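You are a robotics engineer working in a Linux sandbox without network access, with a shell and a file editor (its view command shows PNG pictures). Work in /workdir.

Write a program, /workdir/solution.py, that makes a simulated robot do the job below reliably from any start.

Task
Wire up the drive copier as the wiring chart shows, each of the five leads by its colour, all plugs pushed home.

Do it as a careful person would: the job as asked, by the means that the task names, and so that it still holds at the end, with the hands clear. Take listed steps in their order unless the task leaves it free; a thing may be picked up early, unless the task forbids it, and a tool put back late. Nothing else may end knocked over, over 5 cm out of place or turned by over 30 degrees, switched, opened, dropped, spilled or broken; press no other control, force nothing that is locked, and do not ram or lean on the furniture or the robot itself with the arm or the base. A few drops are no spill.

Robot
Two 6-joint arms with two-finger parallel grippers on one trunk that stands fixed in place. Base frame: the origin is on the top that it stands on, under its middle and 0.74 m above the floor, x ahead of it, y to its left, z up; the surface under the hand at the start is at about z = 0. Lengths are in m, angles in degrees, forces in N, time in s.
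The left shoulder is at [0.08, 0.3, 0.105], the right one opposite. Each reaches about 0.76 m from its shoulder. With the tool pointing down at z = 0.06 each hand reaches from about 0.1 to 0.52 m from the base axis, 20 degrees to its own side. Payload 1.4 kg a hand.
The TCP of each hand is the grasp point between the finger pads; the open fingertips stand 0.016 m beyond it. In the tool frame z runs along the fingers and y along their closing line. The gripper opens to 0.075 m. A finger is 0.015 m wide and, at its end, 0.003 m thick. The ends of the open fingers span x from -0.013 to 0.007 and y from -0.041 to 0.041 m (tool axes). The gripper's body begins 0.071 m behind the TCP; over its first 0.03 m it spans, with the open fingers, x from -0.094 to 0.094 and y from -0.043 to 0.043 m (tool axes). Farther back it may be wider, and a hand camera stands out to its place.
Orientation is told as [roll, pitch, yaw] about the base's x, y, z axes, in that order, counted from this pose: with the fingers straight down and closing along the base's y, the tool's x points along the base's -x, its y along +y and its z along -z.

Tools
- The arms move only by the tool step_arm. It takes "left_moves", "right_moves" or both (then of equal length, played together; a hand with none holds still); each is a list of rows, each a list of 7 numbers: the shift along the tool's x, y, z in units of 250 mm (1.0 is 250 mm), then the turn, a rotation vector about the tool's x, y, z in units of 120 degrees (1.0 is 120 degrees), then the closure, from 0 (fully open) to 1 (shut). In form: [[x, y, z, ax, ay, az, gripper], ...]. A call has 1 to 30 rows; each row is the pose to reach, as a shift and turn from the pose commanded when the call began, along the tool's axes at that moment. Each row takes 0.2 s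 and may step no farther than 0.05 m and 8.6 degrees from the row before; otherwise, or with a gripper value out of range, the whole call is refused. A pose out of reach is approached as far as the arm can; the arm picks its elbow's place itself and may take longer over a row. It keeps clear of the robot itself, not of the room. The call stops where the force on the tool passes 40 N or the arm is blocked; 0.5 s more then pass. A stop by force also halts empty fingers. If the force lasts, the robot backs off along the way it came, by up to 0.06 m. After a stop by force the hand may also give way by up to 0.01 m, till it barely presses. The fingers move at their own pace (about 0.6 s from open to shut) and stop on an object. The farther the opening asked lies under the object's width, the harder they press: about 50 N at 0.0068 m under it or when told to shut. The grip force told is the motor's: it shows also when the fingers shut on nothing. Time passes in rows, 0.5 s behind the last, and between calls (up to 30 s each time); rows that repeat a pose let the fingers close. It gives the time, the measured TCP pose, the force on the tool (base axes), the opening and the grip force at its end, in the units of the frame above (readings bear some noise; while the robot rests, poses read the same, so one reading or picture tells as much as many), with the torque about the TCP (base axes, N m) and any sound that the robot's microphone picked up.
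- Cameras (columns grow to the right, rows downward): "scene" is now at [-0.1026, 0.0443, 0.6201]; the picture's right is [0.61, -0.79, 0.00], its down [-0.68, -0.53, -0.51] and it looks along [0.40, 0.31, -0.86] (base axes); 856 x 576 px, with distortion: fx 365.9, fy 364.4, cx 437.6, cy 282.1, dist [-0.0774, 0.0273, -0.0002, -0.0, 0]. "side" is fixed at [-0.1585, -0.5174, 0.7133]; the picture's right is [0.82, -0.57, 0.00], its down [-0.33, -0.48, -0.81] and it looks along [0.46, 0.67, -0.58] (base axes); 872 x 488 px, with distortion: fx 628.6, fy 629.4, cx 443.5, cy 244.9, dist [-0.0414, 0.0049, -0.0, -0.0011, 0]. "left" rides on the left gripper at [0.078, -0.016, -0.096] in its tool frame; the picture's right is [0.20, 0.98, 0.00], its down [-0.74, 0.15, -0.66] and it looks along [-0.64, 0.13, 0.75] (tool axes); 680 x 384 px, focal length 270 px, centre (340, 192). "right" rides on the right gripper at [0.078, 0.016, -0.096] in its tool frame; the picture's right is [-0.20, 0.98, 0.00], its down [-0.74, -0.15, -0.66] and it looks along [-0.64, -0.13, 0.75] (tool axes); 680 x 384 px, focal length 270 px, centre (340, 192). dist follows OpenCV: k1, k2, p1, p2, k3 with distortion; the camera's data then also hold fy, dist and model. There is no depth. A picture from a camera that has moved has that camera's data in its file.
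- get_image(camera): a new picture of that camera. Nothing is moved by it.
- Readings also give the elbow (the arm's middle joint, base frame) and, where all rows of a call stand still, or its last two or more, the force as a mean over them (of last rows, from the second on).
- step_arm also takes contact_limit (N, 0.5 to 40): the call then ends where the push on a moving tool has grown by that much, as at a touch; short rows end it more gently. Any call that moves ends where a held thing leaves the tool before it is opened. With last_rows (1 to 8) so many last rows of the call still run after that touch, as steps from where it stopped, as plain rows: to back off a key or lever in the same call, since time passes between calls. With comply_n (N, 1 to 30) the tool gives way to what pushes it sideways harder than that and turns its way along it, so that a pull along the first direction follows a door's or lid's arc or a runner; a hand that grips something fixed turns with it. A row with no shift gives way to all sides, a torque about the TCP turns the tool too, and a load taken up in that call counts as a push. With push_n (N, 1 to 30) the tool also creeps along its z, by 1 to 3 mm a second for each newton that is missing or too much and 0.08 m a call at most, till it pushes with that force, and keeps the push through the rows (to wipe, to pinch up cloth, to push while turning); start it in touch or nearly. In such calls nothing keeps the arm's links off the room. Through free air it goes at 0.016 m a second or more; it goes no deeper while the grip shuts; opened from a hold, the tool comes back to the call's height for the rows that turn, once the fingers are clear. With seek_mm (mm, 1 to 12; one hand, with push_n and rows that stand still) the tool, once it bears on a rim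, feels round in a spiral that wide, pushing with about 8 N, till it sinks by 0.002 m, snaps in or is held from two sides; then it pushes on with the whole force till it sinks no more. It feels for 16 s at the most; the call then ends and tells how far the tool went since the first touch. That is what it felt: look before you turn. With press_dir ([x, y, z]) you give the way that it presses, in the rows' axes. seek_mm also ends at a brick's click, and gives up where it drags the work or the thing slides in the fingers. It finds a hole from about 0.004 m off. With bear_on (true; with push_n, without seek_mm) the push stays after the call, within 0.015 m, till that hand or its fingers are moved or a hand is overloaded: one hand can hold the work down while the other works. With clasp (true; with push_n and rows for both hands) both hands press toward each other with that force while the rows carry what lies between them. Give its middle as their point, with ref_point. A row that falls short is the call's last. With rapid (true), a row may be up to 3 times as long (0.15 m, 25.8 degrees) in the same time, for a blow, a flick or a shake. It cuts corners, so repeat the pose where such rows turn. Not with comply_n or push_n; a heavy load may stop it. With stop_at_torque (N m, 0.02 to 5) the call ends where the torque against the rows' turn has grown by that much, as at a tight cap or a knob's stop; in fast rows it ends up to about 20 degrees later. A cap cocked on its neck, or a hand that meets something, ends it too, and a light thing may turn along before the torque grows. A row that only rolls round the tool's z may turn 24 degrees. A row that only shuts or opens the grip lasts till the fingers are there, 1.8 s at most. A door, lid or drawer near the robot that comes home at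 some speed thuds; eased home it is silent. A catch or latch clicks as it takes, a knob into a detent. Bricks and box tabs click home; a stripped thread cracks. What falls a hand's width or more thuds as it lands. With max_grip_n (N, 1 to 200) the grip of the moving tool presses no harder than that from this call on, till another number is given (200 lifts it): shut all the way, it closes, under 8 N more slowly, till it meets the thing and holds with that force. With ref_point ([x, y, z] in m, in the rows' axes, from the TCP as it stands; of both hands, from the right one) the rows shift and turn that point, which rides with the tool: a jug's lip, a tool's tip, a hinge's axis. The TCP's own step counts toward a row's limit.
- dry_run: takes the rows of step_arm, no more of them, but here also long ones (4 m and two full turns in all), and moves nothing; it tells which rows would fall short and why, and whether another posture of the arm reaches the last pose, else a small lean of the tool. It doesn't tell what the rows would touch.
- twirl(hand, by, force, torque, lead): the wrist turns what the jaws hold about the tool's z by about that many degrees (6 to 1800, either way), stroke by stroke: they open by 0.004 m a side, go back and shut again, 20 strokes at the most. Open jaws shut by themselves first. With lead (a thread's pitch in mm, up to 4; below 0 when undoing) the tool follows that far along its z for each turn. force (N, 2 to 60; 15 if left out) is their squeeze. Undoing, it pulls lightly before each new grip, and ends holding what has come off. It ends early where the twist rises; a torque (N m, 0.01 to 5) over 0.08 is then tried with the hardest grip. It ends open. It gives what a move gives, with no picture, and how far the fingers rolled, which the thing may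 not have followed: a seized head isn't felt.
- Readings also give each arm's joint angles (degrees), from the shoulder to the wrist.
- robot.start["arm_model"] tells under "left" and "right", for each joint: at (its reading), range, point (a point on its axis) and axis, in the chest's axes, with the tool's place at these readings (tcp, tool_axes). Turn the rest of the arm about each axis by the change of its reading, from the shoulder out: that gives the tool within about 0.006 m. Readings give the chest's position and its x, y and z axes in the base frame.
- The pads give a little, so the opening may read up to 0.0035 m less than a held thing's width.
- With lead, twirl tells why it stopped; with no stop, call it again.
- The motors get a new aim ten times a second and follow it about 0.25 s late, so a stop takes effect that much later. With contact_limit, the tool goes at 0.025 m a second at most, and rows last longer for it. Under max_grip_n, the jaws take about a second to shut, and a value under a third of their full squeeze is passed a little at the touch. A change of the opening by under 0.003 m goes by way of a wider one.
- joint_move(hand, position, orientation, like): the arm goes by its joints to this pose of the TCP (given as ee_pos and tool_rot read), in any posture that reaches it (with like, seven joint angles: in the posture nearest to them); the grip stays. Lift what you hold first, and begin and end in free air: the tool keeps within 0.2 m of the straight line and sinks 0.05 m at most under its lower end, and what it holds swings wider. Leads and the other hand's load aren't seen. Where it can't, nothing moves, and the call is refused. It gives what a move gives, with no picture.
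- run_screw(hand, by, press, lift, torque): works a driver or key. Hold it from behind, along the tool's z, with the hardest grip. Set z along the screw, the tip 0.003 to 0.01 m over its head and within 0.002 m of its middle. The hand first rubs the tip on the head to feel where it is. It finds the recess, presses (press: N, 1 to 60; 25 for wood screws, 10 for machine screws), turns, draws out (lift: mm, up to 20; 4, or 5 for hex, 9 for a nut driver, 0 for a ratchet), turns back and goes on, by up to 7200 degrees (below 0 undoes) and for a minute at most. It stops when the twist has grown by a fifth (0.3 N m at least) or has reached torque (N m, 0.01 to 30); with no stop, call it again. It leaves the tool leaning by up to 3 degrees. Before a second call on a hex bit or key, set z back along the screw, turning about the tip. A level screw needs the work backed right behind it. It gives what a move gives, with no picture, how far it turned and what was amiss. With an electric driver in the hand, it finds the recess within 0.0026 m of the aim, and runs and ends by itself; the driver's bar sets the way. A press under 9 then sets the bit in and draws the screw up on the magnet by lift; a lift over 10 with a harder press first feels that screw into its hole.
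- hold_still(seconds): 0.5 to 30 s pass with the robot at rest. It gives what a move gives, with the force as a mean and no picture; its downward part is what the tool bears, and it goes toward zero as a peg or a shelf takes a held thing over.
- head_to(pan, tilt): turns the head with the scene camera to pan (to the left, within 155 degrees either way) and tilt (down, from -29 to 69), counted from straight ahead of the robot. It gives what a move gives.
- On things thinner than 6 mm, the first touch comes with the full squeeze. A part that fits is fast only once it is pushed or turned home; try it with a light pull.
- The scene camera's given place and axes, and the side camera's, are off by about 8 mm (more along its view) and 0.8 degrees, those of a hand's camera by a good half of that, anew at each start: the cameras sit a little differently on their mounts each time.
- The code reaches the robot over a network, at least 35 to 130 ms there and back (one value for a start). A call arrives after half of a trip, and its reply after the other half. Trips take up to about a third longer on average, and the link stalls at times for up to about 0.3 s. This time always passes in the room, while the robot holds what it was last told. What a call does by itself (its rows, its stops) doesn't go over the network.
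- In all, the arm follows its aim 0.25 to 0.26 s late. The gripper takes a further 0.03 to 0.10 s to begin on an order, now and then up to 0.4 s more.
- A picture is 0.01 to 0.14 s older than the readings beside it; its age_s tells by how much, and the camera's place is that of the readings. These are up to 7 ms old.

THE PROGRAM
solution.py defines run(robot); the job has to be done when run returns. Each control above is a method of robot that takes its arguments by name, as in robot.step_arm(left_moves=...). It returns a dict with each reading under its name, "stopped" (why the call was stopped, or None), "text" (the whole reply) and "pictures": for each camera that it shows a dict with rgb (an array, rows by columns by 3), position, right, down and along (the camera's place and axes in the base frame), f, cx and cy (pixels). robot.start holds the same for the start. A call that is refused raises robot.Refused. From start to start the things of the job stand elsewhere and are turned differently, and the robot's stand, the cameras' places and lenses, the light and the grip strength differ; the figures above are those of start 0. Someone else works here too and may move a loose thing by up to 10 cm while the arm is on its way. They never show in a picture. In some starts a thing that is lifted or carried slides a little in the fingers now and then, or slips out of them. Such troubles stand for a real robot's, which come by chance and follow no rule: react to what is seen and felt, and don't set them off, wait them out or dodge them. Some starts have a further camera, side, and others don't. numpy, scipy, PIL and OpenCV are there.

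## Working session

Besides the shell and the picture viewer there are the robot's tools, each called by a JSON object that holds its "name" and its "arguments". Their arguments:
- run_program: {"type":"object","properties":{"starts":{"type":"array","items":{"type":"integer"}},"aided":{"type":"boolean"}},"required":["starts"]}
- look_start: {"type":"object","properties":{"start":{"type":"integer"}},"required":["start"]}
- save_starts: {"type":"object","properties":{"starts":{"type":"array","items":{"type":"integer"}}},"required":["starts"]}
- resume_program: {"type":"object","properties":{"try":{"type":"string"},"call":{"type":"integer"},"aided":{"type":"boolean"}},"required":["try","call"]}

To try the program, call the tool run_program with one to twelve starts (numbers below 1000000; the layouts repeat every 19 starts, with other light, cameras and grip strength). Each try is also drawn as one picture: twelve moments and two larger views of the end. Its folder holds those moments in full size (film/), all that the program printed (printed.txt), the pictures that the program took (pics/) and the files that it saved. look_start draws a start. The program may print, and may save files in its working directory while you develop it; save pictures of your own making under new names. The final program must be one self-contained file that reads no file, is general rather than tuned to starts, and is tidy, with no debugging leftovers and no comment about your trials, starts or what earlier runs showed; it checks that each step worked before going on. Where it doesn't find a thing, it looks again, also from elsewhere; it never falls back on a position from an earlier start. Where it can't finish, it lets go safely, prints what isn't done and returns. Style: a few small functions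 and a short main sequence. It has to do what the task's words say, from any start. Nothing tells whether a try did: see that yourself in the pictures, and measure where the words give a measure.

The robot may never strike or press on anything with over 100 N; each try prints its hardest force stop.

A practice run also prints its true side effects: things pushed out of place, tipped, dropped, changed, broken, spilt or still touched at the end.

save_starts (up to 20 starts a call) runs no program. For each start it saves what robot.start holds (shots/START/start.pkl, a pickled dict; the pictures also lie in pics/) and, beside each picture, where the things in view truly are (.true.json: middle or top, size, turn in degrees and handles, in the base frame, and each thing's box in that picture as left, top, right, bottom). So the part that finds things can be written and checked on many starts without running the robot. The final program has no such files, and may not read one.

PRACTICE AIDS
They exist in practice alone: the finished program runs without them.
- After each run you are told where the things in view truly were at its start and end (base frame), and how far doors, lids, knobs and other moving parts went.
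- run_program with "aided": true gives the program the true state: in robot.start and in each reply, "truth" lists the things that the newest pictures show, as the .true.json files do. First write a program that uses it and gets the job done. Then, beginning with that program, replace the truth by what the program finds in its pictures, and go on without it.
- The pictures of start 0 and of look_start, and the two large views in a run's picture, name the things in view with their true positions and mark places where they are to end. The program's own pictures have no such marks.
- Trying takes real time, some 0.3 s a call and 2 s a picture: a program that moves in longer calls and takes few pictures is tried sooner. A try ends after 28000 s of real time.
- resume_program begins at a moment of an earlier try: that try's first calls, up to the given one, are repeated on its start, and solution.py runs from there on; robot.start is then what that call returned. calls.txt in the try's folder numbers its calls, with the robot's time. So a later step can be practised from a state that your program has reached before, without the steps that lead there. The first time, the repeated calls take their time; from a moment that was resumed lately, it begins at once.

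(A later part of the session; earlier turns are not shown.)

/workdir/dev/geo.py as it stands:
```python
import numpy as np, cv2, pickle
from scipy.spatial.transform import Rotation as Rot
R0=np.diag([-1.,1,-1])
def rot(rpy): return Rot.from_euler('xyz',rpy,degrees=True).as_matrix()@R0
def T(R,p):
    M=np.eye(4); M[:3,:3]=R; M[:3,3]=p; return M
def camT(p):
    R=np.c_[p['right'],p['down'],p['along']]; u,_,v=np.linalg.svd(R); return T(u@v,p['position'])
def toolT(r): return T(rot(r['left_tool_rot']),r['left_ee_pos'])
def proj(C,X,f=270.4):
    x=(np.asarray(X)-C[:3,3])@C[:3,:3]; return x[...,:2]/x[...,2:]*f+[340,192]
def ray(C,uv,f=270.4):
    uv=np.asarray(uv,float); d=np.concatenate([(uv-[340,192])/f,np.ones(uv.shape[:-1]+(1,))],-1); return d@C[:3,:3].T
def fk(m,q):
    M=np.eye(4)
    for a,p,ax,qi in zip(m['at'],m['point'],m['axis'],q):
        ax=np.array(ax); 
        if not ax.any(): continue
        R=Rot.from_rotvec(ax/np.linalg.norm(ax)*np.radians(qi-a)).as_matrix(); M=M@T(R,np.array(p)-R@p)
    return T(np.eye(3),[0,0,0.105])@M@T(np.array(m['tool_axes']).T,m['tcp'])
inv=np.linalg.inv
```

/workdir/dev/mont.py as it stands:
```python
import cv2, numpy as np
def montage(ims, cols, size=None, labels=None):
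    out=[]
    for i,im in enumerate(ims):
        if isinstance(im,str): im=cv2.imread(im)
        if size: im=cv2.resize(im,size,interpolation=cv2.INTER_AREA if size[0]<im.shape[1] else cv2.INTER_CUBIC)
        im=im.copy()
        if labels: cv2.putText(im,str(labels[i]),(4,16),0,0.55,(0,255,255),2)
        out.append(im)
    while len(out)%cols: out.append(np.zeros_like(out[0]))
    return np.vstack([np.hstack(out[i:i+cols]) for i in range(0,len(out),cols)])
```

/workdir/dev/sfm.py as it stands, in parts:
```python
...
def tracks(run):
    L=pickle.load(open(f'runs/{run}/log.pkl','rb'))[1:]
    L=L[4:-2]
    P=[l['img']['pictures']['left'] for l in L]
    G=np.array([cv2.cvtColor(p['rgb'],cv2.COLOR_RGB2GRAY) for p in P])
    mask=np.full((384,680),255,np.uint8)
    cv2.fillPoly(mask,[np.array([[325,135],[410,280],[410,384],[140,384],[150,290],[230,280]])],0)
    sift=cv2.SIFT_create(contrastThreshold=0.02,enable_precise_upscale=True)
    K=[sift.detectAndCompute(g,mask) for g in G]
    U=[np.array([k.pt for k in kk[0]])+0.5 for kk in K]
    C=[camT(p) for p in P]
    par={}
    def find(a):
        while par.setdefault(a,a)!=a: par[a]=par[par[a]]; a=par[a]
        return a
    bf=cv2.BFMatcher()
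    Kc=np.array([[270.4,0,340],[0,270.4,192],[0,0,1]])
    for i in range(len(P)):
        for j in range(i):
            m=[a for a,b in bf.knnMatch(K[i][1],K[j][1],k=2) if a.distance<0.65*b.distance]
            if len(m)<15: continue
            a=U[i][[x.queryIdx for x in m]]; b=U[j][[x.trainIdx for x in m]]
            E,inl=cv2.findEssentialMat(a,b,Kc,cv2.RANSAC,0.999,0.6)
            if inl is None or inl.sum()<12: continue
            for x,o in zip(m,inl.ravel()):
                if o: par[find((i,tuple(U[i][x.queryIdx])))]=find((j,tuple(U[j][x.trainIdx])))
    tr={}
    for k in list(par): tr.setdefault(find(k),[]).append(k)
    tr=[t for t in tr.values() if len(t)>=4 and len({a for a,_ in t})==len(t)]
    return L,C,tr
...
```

```bash
cd /workdir; cat > dev/fitarm.py <<'E'
import sys; sys.path.insert(0,'dev')
from geo import *
from scipy.optimize import least_squares
np.set_printoptions(precision=2,suppress=True,linewidth=200)
def X6(v): return T(Rot.from_rotvec(v[:3],degrees=True).as_matrix(),np.array(v[3:6])/1e3)
for run in sys.argv[1:]:
    L=pickle.load(open(f'runs/{run}/log.pkl','rb')); m=L[0]['arm_model']['left']; L=L[5:-2]
    C0,C,X,ci,pi,uv,e=pickle.load(open(f'runs/{run}/sfm.pkl','rb'))
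    cnt=np.bincount(ci[e<0.7],minlength=len(C)); I=np.where(cnt>=14)[0]
    Q=np.array([l['move']['left_joint angles'] for l in L])
    F0=[fk(m,q) for q in Q]
    def res(p,full=False):
        out=[]
        for i in I:
            dq=np.insert(p[:6],2,0)
            Cp=fk(m,Q[i]+dq)@inv(F0[i])@C0[i]@X6(p[6:12])
            Ci=C[i].copy(); Ci[:3,3]=(Ci[:3,3]-[.3,.4,.1])*(1+p[18]/100); Ci=X6(p[12:18])@Ci; Ci[:3,3]+=[.3,.4,.1]
            tip=np.array([0,-0.01,0.135,1])
            out.append(np.r_[((Ci-Cp)@tip)[:3]*1e3,Rot.from_matrix(Ci[:3,:3]@Cp[:3,:3].T).as_rotvec(degrees=True)*3])
        if full: return np.array(out)/[1,1,1,3,3,3]
        return np.r_[np.ravel(out),p[:6]/10,p[6:9]/1,p[9:12]/5,p[12:]/100]
    print(run,'raw',res(np.zeros(19),1).std(0))
    s=least_squares(res,np.zeros(19)); p=s.x
    print('dq',p[:6],'mount',p[6:12],'world',p[12:])
    r=res(p,1); print('rms',r.std(0))
    if run==sys.argv[-1]:
        for i,x in zip(I,r): print(i,L[i]['cmd'][:2],Q[i],x)
E
python3 dev/fitarm.py 003_start0 003_start5 003_start8
```

```text
003_start0 raw [2.46 2.55 1.68 0.12 0.27 0.19]
dq [ 0.37  0.78  0.3  -1.03  0.33 -0.76] mount [ 0.18  0.45 -0.3   6.81  0.56 -8.14] world [-0.01  0.58 -0.52 -4.52  6.86 -0.65  0.19]
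rms [0.54 0.71 0.43 0.1  0.24 0.17]
003_start5 raw [3.54 7.21 4.28 1.71 0.66 0.15]
dq [ 0.31  0.68  0.49  3.54 -0.34 -2.24] mount [ 0.07 -0.13 -0.17  0.56  1.34 -9.99] world [  0.59   3.69  -2.26 -20.27  -0.52   3.64   0.23]
rms [0.55 0.83 0.56 0.14 0.33 0.14]
003_start8 raw [1.92 2.56 2.65 0.43 0.35 0.21]
dq [-0.05  0.72  0.02 -1.6   0.27 -1.28] mount [ 0.22  0.    0.26 -2.39  3.83  4.44] world [ 0.26 -0.47 -0.29 10.9   3.49 -4.39  0.87]
rms [0.4  0.58 0.52 0.1  0.26 0.1 ]
0 ([0.25, 0.4, 0.14], [0, 0, 0]) [-22.8  -3.6   0.  104.6  78.9  90.  -22.5] [-0.14 -0.4   0.13  0.08 -0.29 -0.09]
1 ([0.27, 0.3, 0.12], [0, 0, 0]) [ -0.2  -4.6   0.  109.1  74.9  89.6  -0.3] [-0.31  0.14  0.55  0.01 -0.15  0.06]
2 ([0.27, 0.2, 0.12], [0, 0, 0]) [ 21.4  -0.3   0.  106.1  74.6  89.3  21.4] [ 0.02  0.6   0.39 -0.06 -0.09  0.07]
3 ([0.27, 0.3, 0.12], [0, 0, 0]) [  0.2  -3.5   0.  109.1  74.5  89.6   0.7] [ 0.15 -0.86  0.52  0.02 -0.08 -0.08]
4 ([0.27, 0.4, 0.12], [0, 0, 0]) [-21.3  -0.5   0.  106.3  74.5  90.  -21.1] [-0.07 -0.76 -0.32  0.02 -0.38 -0.13]
5 ([0.27, 0.5, 0.12], [0, 0, 0]) [-38.2  10.4   0.   94.5  74.9  90.2 -38. ] [ 0.88 -0.14  0.5   0.01 -0.01 -0.17]
6 ([0.27, 0.58, 0.12], [0, 0, 0]) [-47.6  22.9   0.   77.8  78.9  90.3 -47.4] [ 0.53 -0.96 -0.68  0.01 -0.25 -0.03]
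8 ([0.35, 0.55, 0.05], [0, 0, 0]) [-36.9  34.8   0.   77.2  68.8  90.2 -37.3] [-0.45  1.17 -0.63 -0.06  0.06  0.04]
9 ([0.35, 0.5, 0.05], [0, 0, 0]) [-31.   28.2   0.   87.4  65.1  90.1 -31.3] [-0.41  0.93 -0.35 -0.   -0.    0.11]
10 ([0.35, 0.45, 0.05], [0, 0, 0]) [-24.2  23.3   0.   94.5  62.9  90.  -24.5] [-0.18  0.87 -0.38 -0.02 -0.01  0.09]
11 ([0.35, 0.4, 0.05], [0, 0, 0]) [-16.7  19.5   0.   99.3  61.7  89.9 -17.1] [ 0.13  0.67 -0.16 -0.03 -0.    0.03]
12 ([0.35, 0.35, 0.05], [0, 0, 0]) [ -8.5  17.4   0.  102.2  61.   89.7  -8.9] [ 0.02  0.63 -0.25  0.   -0.09  0.08]
13 ([0.35, 0.3, 0.05], [0, 0, 0]) [  0.   16.6   0.  103.3  60.6  89.6  -0.4] [ 0.05  0.39 -0.13 -0.03  0.1   0.07]
14 ([0.35, 0.25, 0.05], [0, 0, 0]) [  8.4  16.5   0.  103.3  60.7  89.5   8.1] [ 0.2   0.3  -0.11 -0.    0.01  0.1 ]
15 ([0.35, 0.2, 0.05], [0, 0, 0]) [ 16.6  18.1   0.  100.5  61.   89.4  16.3] [ 0.31  0.03 -0.19 -0.03 -0.24  0.11]
16 ([0.35, 0.15, 0.05], [0, 0, 0]) [24.1 21.8  0.  95.3 62.3 89.3 23.7] [ 0.44 -0.29 -0.65  0.11 -0.25  0.16]
17 ([0.385, 0.15, 0.09], [0, -35, 0]) [ 29.3   0.7   0.  115.6  32.8 106.1  25.1] [ 0.13  0.75 -0.09  0.01  0.24  0.11]
18 ([0.385, 0.2, 0.09], [0, -35, 0]) [ 21.   -4.2   0.  120.4  31.  102.4  17.6] [-0.47 -0.35  0.15  0.07  0.21 -0.1 ]
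19 ([0.385, 0.25, 0.09], [0, -35, 0]) [ 11.   -7.5   0.  123.6  29.9  96.9   9.2] [-0.37 -0.54 -0.05  0.07  0.19 -0.06]
20 ([0.385, 0.3, 0.09], [0, -35, 0]) [  0.3  -9.    0.  124.8  29.5  90.5   0.4] [-0.23 -0.63  0.03  0.06  0.2  -0.06]
21 ([0.385, 0.35, 0.09], [0, -35, 0]) [-10.6  -8.5   0.  124.7  29.5  84.3  -8.5] [ 0.03 -0.53  0.08  0.08  0.2  -0.  ]
22 ([0.385, 0.4, 0.09], [0, -35, 0]) [-20.4  -5.2   0.  121.7  30.   78.8 -16.7] [ 0.07 -0.65  0.17  0.06  0.24 -0.01]
23 ([0.385, 0.45, 0.09], [0, -35, 0]) [-29.2  -0.2   0.  116.7  31.9  74.2 -24.3] [ 0.15 -0.82  0.14  0.06  0.21  0.02]
24 ([0.385, 0.5, 0.09], [0, -35, 0]) [-36.7   5.9   0.  109.8  34.9  70.4 -31.2] [ 0.39 -0.73  0.04  0.04  0.24  0.02]
25 ([0.385, 0.55, 0.09], [0, -35, 0]) [-43.1  13.3   0.  100.6  38.8  67.4 -37.2] [ 0.81 -0.8  -0.02 -0.06  0.29 -0.01]
26 ([0.385, 0.6, 0.09], [0, -35, 0]) [-48.3  21.5   0.   89.2  44.   65.2 -42.3] [ 1.14 -0.51 -0.09 -0.11  0.28 -0.03]
27 ([0.385, 0.58, 0.11], [0, -20, 0]) [-42.2  28.    0.   72.   64.5  76.4 -40.6] [-0.4   1.03 -0.2  -0.04  0.19  0.1 ]
28 ([0.385, 0.5, 0.11], [0, -20, 0]) [-33.   17.2   0.   88.1  58.2  78.9 -31.5] [-0.45  0.68 -0.03 -0.04  0.17  0.09]
29 ([0.385, 0.42, 0.11], [0, -20, 0]) [-21.4   8.7   0.   98.7  54.5  82.4 -20.4] [-0.41  0.56  0.08 -0.03  0.16  0.07]
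30 ([0.385, 0.34, 0.11], [0, -20, 0]) [ -7.7   3.9   0.  104.3  52.6  87.   -7.4] [-0.21  0.28  0.24 -0.05  0.15  0.03]
31 ([0.385, 0.26, 0.11], [0, -20, 0]) [  7.4   3.4   0.  104.6  52.6  92.1   6.7] [-0.32  0.58  0.26 -0.04  0.12  0.07]
32 ([0.385, 0.18, 0.11], [0, -20, 0]) [ 21.1   7.5   0.  100.   53.5  96.6  19.8] [ 0.03  0.78  0.04 -0.01  0.14  0.07]
33 ([0.35, 0.2, 0.09], [0, -10, 30]) [ 17.4   8.1   0.  101.9  62.2  97.6  46.2] [-0.5  -0.5   0.72  0.06  0.14 -0.24]
34 ([0.35, 0.3, 0.09], [0, -10, 30]) [ -1.    5.2   0.  106.4  60.1  95.6  28.7] [-0.17 -0.25  0.2   0.23  0.12 -0.09]
35 ([0.35, 0.4, 0.09], [0, -10, 30]) [-19.2   7.6   0.  103.6  59.3  92.6  10.7] [-0.33 -0.37  0.42  0.09  0.13 -0.07]
36 ([0.35, 0.5, 0.09], [0, -10, 30]) [-34.3  17.6   0.   91.1  60.9  89.8  -3.9] [ 0.27 -0.32  0.21  0.12  0.13 -0.08]
37 ([0.35, 0.5, 0.09], [0, -10, -30]) [-32.8  18.    0.   90.5  66.5  81.4 -61.7] [-0.53  0.93  0.44  0.1   0.25  0.16]
38 ([0.35, 0.4, 0.09], [0, -10, -30]) [-17.2   8.6   0.  102.6  62.5  82.2 -47. ] [-0.11 -0.04  0.12 -0.07  0.03  0.08]
39 ([0.35, 0.3, 0.09], [0, -10, -30]) [  1.2   5.2   0.  106.5  60.1  84.7 -28.6] [-0.04  0.18  0.55 -0.08  0.04  0.08]
40 ([0.3, 0.45, 0.08], [0, 0, 45]) [-33.5  12.    0.  101.4  66.2  89.7  10.9] [ 0.43 -0.2   0.41  0.04  0.04 -0.19]
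41 ([0.3, 0.45, 0.08], [0, 0, 70]) [-36.6  11.8   0.  102.3  66.3  89.9  32.7] [-0.17 -0.   -2.63  0.13 -1.2  -0.2 ]
42 ([0.25, 0.35, 0.12], [15, 0, 0]) [ -1.9  -7.9   0.  114.5  72.6 104.5  -1.5] [ 0.21  0.1   0.88 -0.13  0.07  0.14]
43 ([0.25, 0.35, 0.12], [-15, 0, 0]) [-21.5  -3.3   0.  110.4  78.1  76.7 -21.8] [ 0.52 -0.17 -0.38  0.41 -0.49 -0.03]
44 ([0.3, 0.35, 0.08], [0, 0, -70]) [ -2.2  -2.1   0.  117.   65.4  89.6 -71.5] [-0.79 -0.17  0.17 -0.29 -0.16  0.07]
45 ([0.25, 0.3, 0.12], [0, 0, -45]) [  7.8 -10.6   0.  116.3  74.9  89.6 -37.3] [ 0.29 -0.31  0.13 -0.14 -0.19  0.17]
46 ([0.25, 0.4, 0.17], [0, 0, 0]) [-22.9  -3.2   0.   97.7  85.6  90.2 -23.5] [-0.15 -0.28 -0.23  0.1  -0.45 -0.2 ]
```

```bash
cd /workdir; cat > dev/pts.py <<'E'
import sys; sys.path.insert(0,'dev')
from geo import *
from mont import *
def X6(v): return T(Rot.from_rotvec(v[:3],degrees=True).as_matrix(),np.array(v[3:6])/1e3)
W={'003_start0':[-0.01,0.58,-0.52,-4.52,6.86,-0.65,0.19],'003_start5':[0.59,3.69,-2.26,-20.27,-0.52,3.64,0.23],'003_start8':[0.26,-0.47,-0.29,10.9,3.49,-4.39,0.87]}
top=np.full((500,1400,3),255,np.uint8); fr=np.full((300,1400,3),255,np.uint8)
for y in range(100,750,50):
    for im in (top,fr): cv2.line(im,(int((750-y)*2),0),(int((750-y)*2),999),(220,220,220)); cv2.putText(im,str(y),(int((750-y)*2),12),0,.4,0)
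for x in range(360,600,20): cv2.line(top,(0,(600-x)*2),(1400,(600-x)*2),(220,220,220)); cv2.putText(top,str(x),(0,(600-x)*2),0,.4,0)
for z in range(0,120,10): cv2.line(fr,(0,(130-z)*2),(1400,(130-z)*2),(220,220,220)); cv2.putText(fr,str(z),(0,(130-z)*2),0,.4,0)
for (run,w),col in zip(W.items(),[(255,0,0),(0,160,0),(0,0,255)]):
    C0,C,X,ci,pi,uv,e=pickle.load(open(f'runs/{run}/sfm.pkl','rb'))
    M=X6(w); X=((X-[.3,.4,.1])*(1+w[6]/100))@M[:3,:3].T+M[:3,3]+[.3,.4,.1]
    for k,x in enumerate(X*1e3):
        if np.median(e[pi==k])<0.4 and (pi==k).sum()>=5:
            cv2.circle(top,(int((750-x[1])*2),int((600-x[0])*2)),1,col,-1); cv2.circle(fr,(int((750-x[1])*2),int((130-x[2])*2)),1,col,-1)
cv2.imwrite('view/a.png',np.vstack([top,fr]))
L=pickle.load(open('runs/003_start0/log.pkl','rb'))[5:]
I=[18,21,23,26,47,48]
cv2.imwrite('view/b.png',montage([L[i]['img']['pictures']['left']['rgb'][::-1,::-1,::-1] for i in I],2,(952,538),I))
E
python3 dev/pts.py
```

```text
(no output)
```

View /workdir/view/a.png

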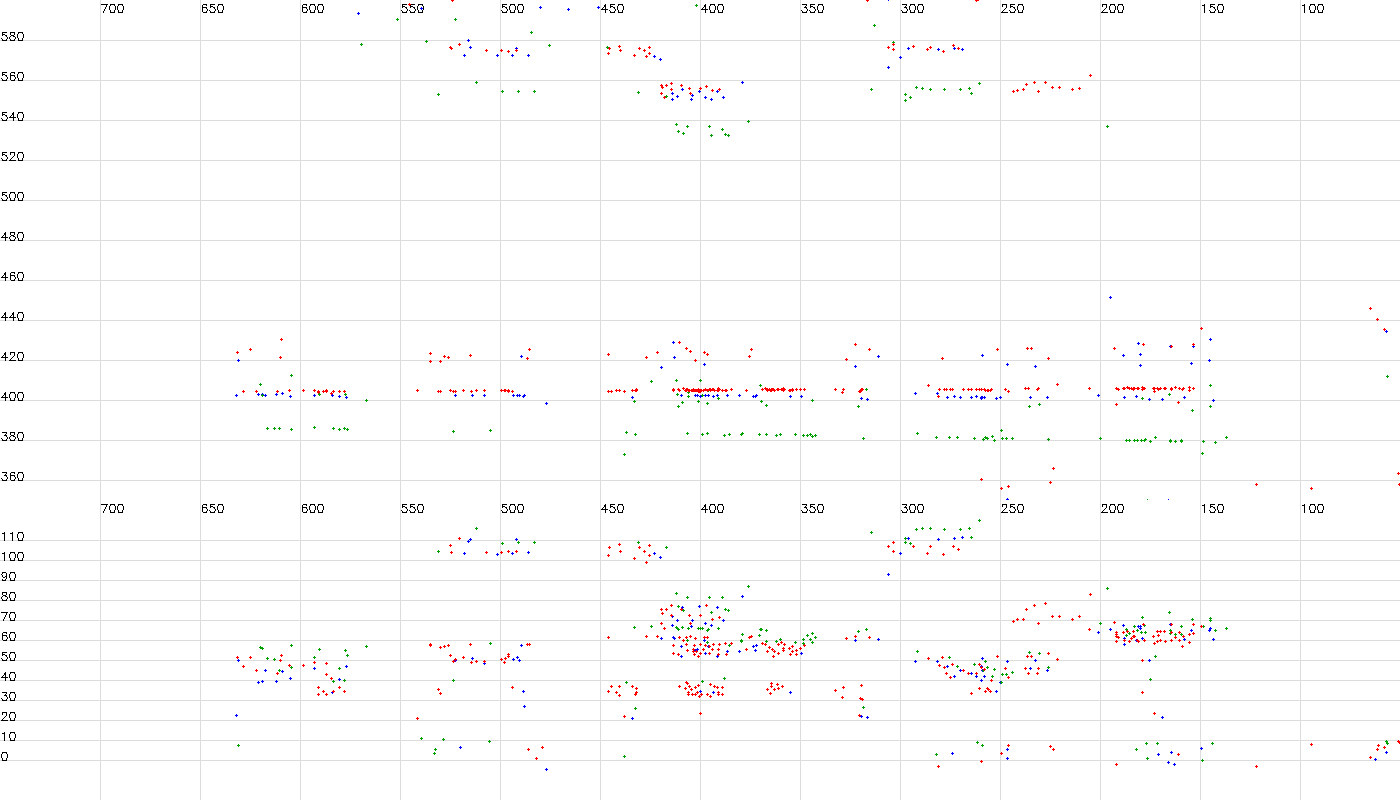

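View /workdir/view/b.png

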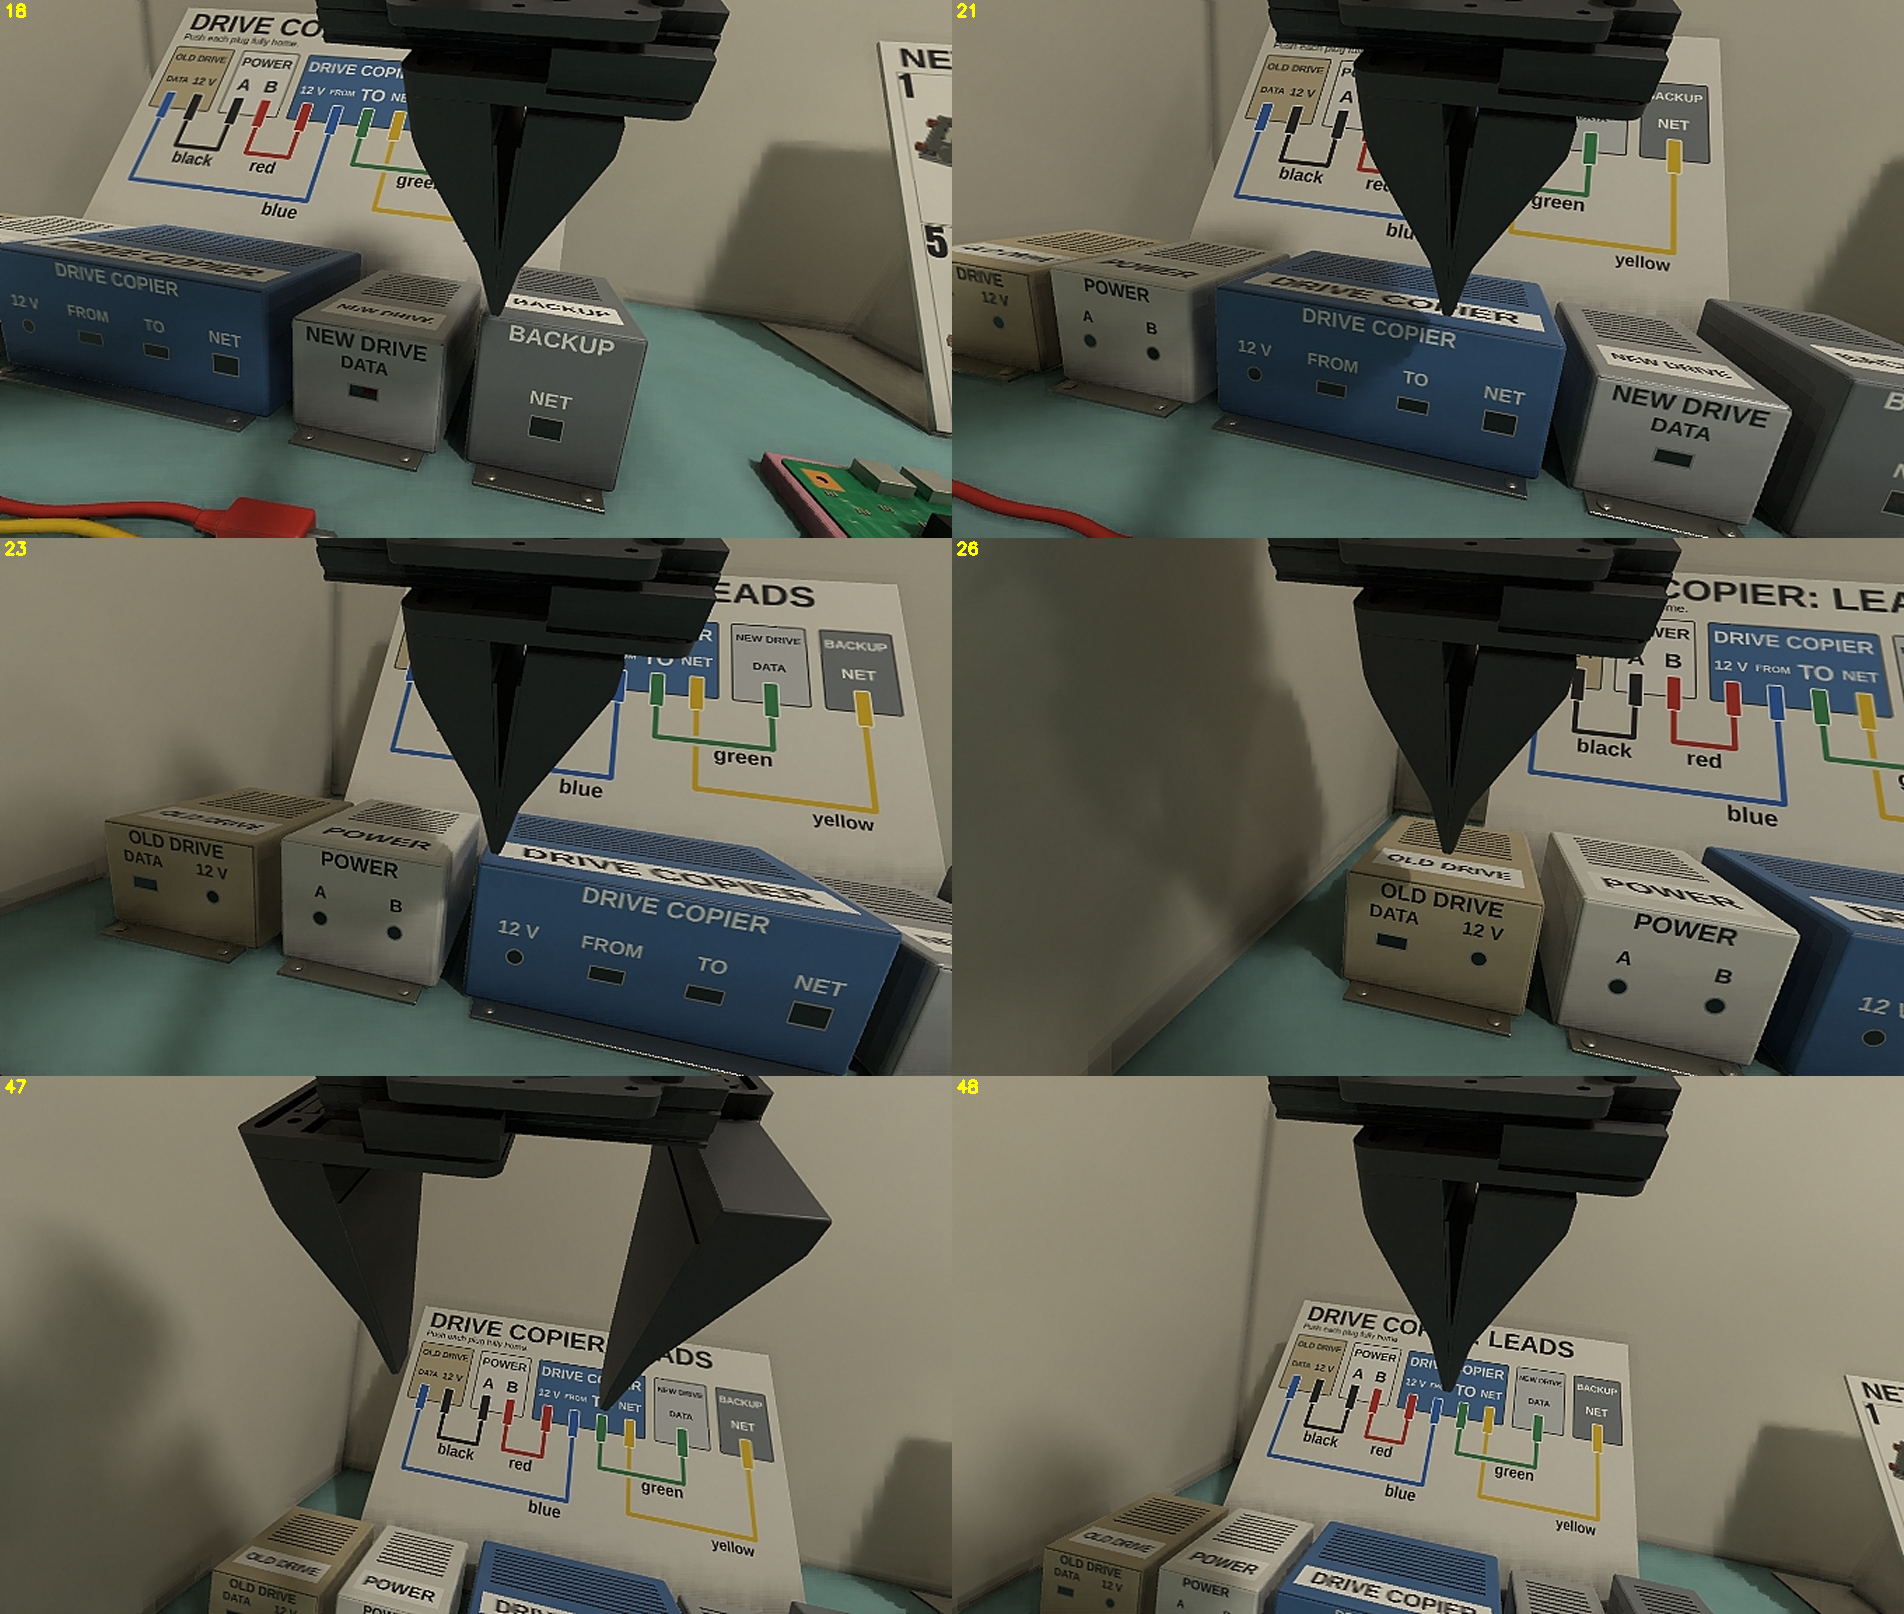

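```bash
cd /workdir; cat > dev/z.py <<'E'
import sys; sys.path.insert(0,'dev')
from geo import *
from mont import *
L=pickle.load(open('runs/003_start0/log.pkl','rb'))[1:]
out=[];lab=[]
for name in ('yellow','red','green','black'):
    c=[]
    for i,l in enumerate(L):
        p=l['img']['pictures']['left']; C=camT(p)
        for t in l['img']['truth']:
            if t['name'].startswith(name) and 'plug' in t['name']:
                uv=proj(C,t['centre']); z=(t['centre']-C[:3,3])@C[:3,2]
                if z>0 and 60<uv[0]<620 and 45<uv[1]<330: c.append((z,i,uv))
    c.sort(key=lambda a:a[0])
    for z,i,uv in c[:8:2]:
        im=L[i]['img']['pictures']['left']['rgb']; u,v=uv.astype(int)
        out.append(im[v-45:v+45,u-60:u+60][::-1,::-1,::-1]); lab.append(i)
cv2.imwrite('view/a.png',montage(out,4,(400,300),lab))
E
python3 dev/z.py
```

```text
(no output)
```

View /workdir/view/a.png

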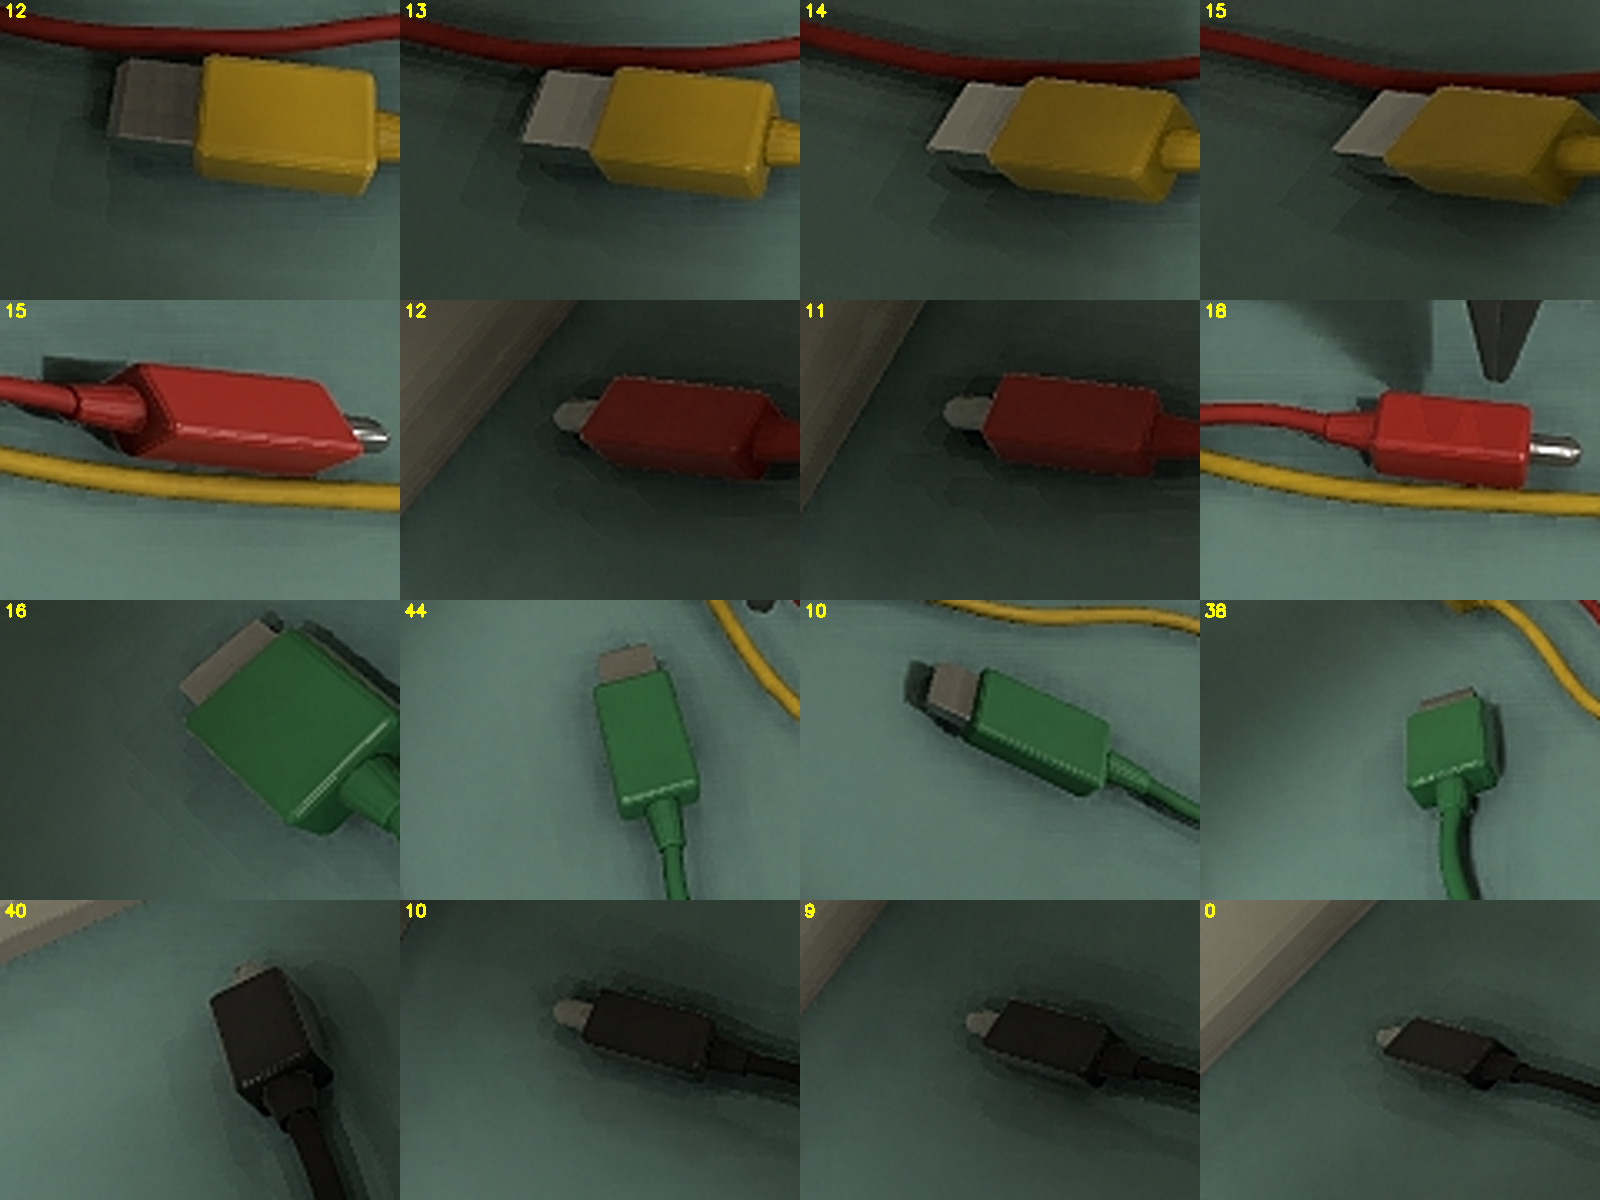

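```bash
cd /workdir; cat > dev/z.py <<'E'
import sys; sys.path.insert(0,'dev')
from geo import *
from mont import *
L=pickle.load(open('runs/002_start0/log.pkl','rb'))[1:]
im=np.mean([l['img']['pictures']['left']['rgb'] for l in L[:19]],0)
im=np.clip(im/255*2,0,1)**0.7*255
im=cv2.resize(im[120:384,70:520,::-1].astype(np.uint8),None,fx=4,fy=4,interpolation=cv2.INTER_CUBIC)
for u in range(80,520,20): cv2.putText(im,str(u),((u-70)*4,12),0,.4,(0,0,255)); cv2.line(im,((u-70)*4,0),((u-70)*4,20),(0,0,255))
for v in range(140,384,20): cv2.putText(im,str(v),(0,(v-120)*4),0,.4,(0,0,255)); cv2.line(im,(0,(v-120)*4),(30,(v-120)*4),(0,0,255))
cv2.imwrite('view/a.png',im)
E
python3 dev/z.py
```

```text
(no output)
```

View /workdir/view/a.png

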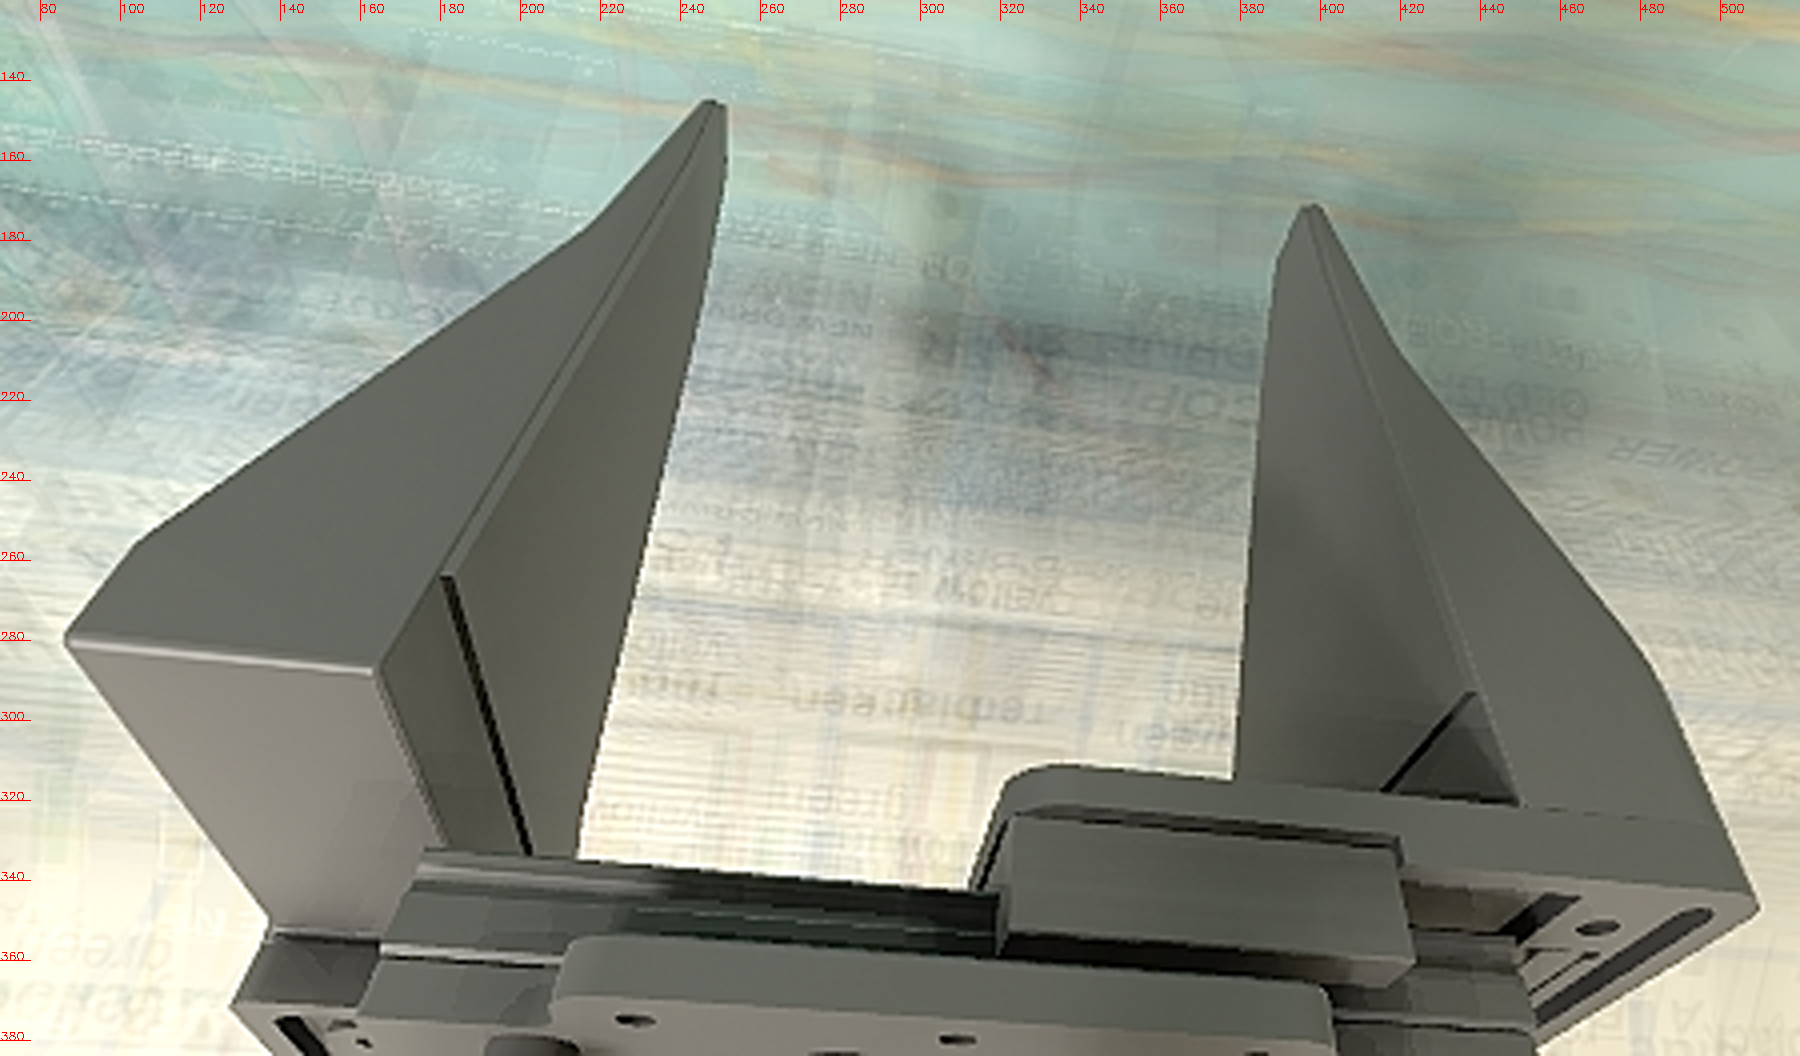

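```bash
cd /workdir; cat > dev/fing.py <<'E'
import sys; sys.path.insert(0,'dev')
from geo import *
from mont import *
from scipy.optimize import least_squares
from scipy.ndimage import map_coordinates, gaussian_filter
np.set_printoptions(precision=2,suppress=True,linewidth=200)
def X6(v): return T(Rot.from_rotvec(v[:3],degrees=True).as_matrix(),np.array(v[3:6])/1e3)
S=[pickle.load(open(f'shots/{i}/start.pkl','rb')) for i in range(19)]
Ms=[inv(toolT(s))@camT(s['pictures']['left']) for s in S]
M0=T(Rot.from_matrix([m[:3,:3] for m in Ms]).mean().as_matrix(),np.mean([m[:3,3] for m in Ms],0))
print(M0.round(4).tolist())
# manual init on start 0
A=[(246,145),(218,176),(104,256),(251.5,160),(226,280)]; B=[(399.5,171),(419,207),(482,284),(389,186),(380,296)]
def side(P,s,o): return (P*[1,s,1]+[0,s*o/2,0])/1e3
def r0(p):
    P=p[6:].reshape(5,3); C=M0@X6(p[:6])
    return np.r_[(proj(C,side(P,-1,75.2))-A).ravel(),(proj(C,side(P,1,75.2))-B).ravel(),p[:3]*3,p[3:6]/5,P[0,2]-16,P[0,1]-2,P[3,1],P[4,1]*.3]
p=least_squares(r0,np.r_[np.zeros(6),np.tile([0,5,0],5)]).x; P=p[6:].reshape(5,3); print(p[:6],P)
data=[]
for i,s in enumerate(S): data.append((i,s['pictures']['left']['rgb'],s['left_opening']*1e3))
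for i in (0,5,8):
    L=pickle.load(open(f'runs/003_start{i}/log.pkl','rb'))[1:]
    for l in L[:4]+[L[-2]]: data.append((i,l['img']['pictures']['left']['rgb'],l['move']['left_opening']*1e3))
    print([l['move']['left_opening'] for l in L[:6]],[l['move']['left_grip_force'] for l in L[:6]])
SEG=[(0,1,8,1),(1,2,14,1),(3,4,14,-1)]
def pts(P,o,C):
    uv=[];nn=[]
    for s in (-1,1):
        Q=side(P,s,o)
        for a,b,n,sg in SEG:
            t=np.linspace(.15,.9,n)[:,None]; u=proj(C,Q[a]*(1-t)+Q[b]*t); d=u[-1]-u[0]; d/=np.linalg.norm(d)
            uv.append(u); nn.append(np.tile(np.array([d[1],-d[0]])*s*sg,(n,1)))
        u=proj(C,Q[0]+np.array([[0,-s*.0009,0]]*3)); uv.append(u); nn.append(np.tile([0.17,-0.98],(3,1)))
    return np.vstack(uv),np.vstack(nn)
def search(g,uv,nn,r):
    t=np.arange(-r-1,r+1.01,0.25); q=uv[:,None]+nn[:,None]*t[:,None]-0.5
    v=map_coordinates(g,[q[...,1],q[...,0]],order=1); d=v[:,8:]-v[:,:-8]; k=d.argmax(1); return uv+nn*t[4:-4][k][:,None],d.max(1)
G=[gaussian_filter(im.astype(float).max(2),0.6) for _,im,_ in data]
mount=np.zeros((19,6))
for i in range(19):
    g=gaussian_filter(G[i],1.0); best=None
    rgb=data[i][1].astype(float); g=np.minimum(g,95)
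    for dx in range(-12,13,1):
      for dy in range(-12,13,2):
        for dz in range(-20,21,2):
            uv,nn=pts(P,data[i][2],M0@T(np.eye(3),np.array([dx,dy,dz])/1e3)); a=np.clip(uv+3*nn,0,[679,383]).astype(int); b=np.clip(uv-3*nn,0,[679,383]).astype(int)
            sc=np.clip(g[a[:,1],a[:,0]]-g[b[:,1],b[:,0]],-20,20).sum()
            if best is None or sc>best[0]: best=(sc,dx,dy,dz)
    mount[i,3:]=best[1:]
for r in (4,3,2,1.5):
    obs=[]
    for (i,im,o),g in zip(data,G):
        uv,nn=pts(P,o,M0@X6(mount[i])); q,s=search(g,uv,nn,r); obs.append((q,nn,np.clip(s/20,0,1)))
    def res(p):
        P=p[:15].reshape(5,3); m=p[15:].reshape(19,6); out=[]
        for (i,im,o),(q,nn,w) in zip(data,obs): out.append(((pts(P,o,M0@X6(m[i]))[0]-q)*nn).sum(1)*w/0.3)
        out=np.concatenate(out); out=out/(1+out**2)**.25
        return np.r_[out,m[:,:3].ravel()/0.4,m[:,3:].ravel()/5,P[2,2]+38,P[3,2]-14,P[4,2]+45,P[0,2]-16]
    s=least_squares(res,np.r_[P.ravel(),mount.ravel()],max_nfev=8); P=s.x[:15].reshape(5,3); mount=s.x[15:].reshape(19,6); print(r,np.median(abs(s.fun))*.3)
print(P); print(mount); print(mount.mean(0),mount.std(0))
pickle.dump((M0,P,mount),open('dev/fing.pkl','wb'))
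out=[]
for k in (0,1,3,6,9,10,21,27,32):
    i,im,o=data[k]; v=cv2.resize(im[100:340,40:560,::-1],None,fx=1.25,fy=1.25)
    for u in pts(P,o,M0@X6(mount[i]))[0]: cv2.circle(v,tuple(((u-[40,100])*1.25).astype(int).tolist()),1,(0,0,255),-1)
    out.append(v)
cv2.imwrite('view/a.png',montage(out,3))
E
time python3 dev/fing.py
```

```text
[[0.2029, -0.7384, -0.6431, 0.0782], [0.9792, 0.153, 0.1332, -0.0163], [0.0, -0.6568, 0.7541, -0.0965], [0.0, 0.0, 0.0, 1.0]]
[-0.25  0.84  0.81  5.15  1.81 -0.45] [[  1.21   1.78  16.06]
 [ -1.24   7.9   -7.03]
 [-30.61  47.89 -29.42]
 [ -9.35  -0.23  17.36]
 [-55.8    3.42 -23.45]]
[0.0752, 0.0559, 0.038, 0.0194, 0.0, 0.0] [0.1, 0.0, 0.0, 0.1, 38.5, 38.4]
[0.075, 0.056, 0.0378, 0.0191, 0.0001, 0.0001] [0.1, 0.2, 0.0, 0.1, 40.2, 39.9]
[0.0751, 0.0559, 0.0381, 0.0191, 0.0, 0.0] [0.1, 0.1, 0.0, 0.1, 40.9, 40.7]
4 0.2208416446252938
3 0.16113746969573878
2 0.1656158976394432
1.5 0.1631454911734433
[[  7.04   2.61  15.37]
 [  6.88   7.56 -11.34]
 [  7.16  18.44 -37.86]
 [ -5.84  -0.67  13.96]
 [-59.07   2.9  -45.1 ]]
[[-0.    0.2  -0.12  8.11 -1.25 -6.95]
 [-0.22  0.05 -0.05  1.88  4.36  7.46]
 [-0.01  0.39  0.11 -1.11 -2.6  -0.09]
 [ 0.61 -0.09 -0.3   0.99  2.35  0.55]
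 [ 0.35  0.2  -0.06  1.12 -4.01  4.74]
 [ 0.04 -0.33  0.13  1.88 -0.83 -7.53]
 [ 0.15  0.2  -0.23 -0.93 -2.29  4.51]
 [-0.34  0.31 -0.22  1.48  2.72 -3.55]
 [ 0.03  0.36 -0.03 -3.09  1.63  6.38]
 [ 0.01  0.61  0.05 -2.15 -0.75  1.71]
 [-0.34 -0.06 -0.19  1.85  4.1   8.84]
 [ 0.01  0.23 -0.17 -1.24 -2.03  8.72]
 [ 0.33 -0.3  -0.    1.82 -3.62 -3.19]
 [-0.02 -0.18  0.06  3.43  0.48  3.68]
 [ 0.8  -0.07  0.01 -0.07 -0.22 -4.59]
 [-0.34 -0.36 -0.1   3.15 -1.58 -2.57]
 [-0.2   0.16  0.59 -4.28 -0.84 -0.75]
 [ 0.18 -0.02 -0.07 -2.33  0.07 -5.6 ]
 [-0.77 -1.05 -0.55  0.21 -4.34  1.55]]
[ 0.01  0.01 -0.06  0.56 -0.46  0.7 ] [0.35 0.36 0.22 2.73 2.49 5.08]
real	0m56.824s
user	0m59.619s
sys	0m0.407s
```

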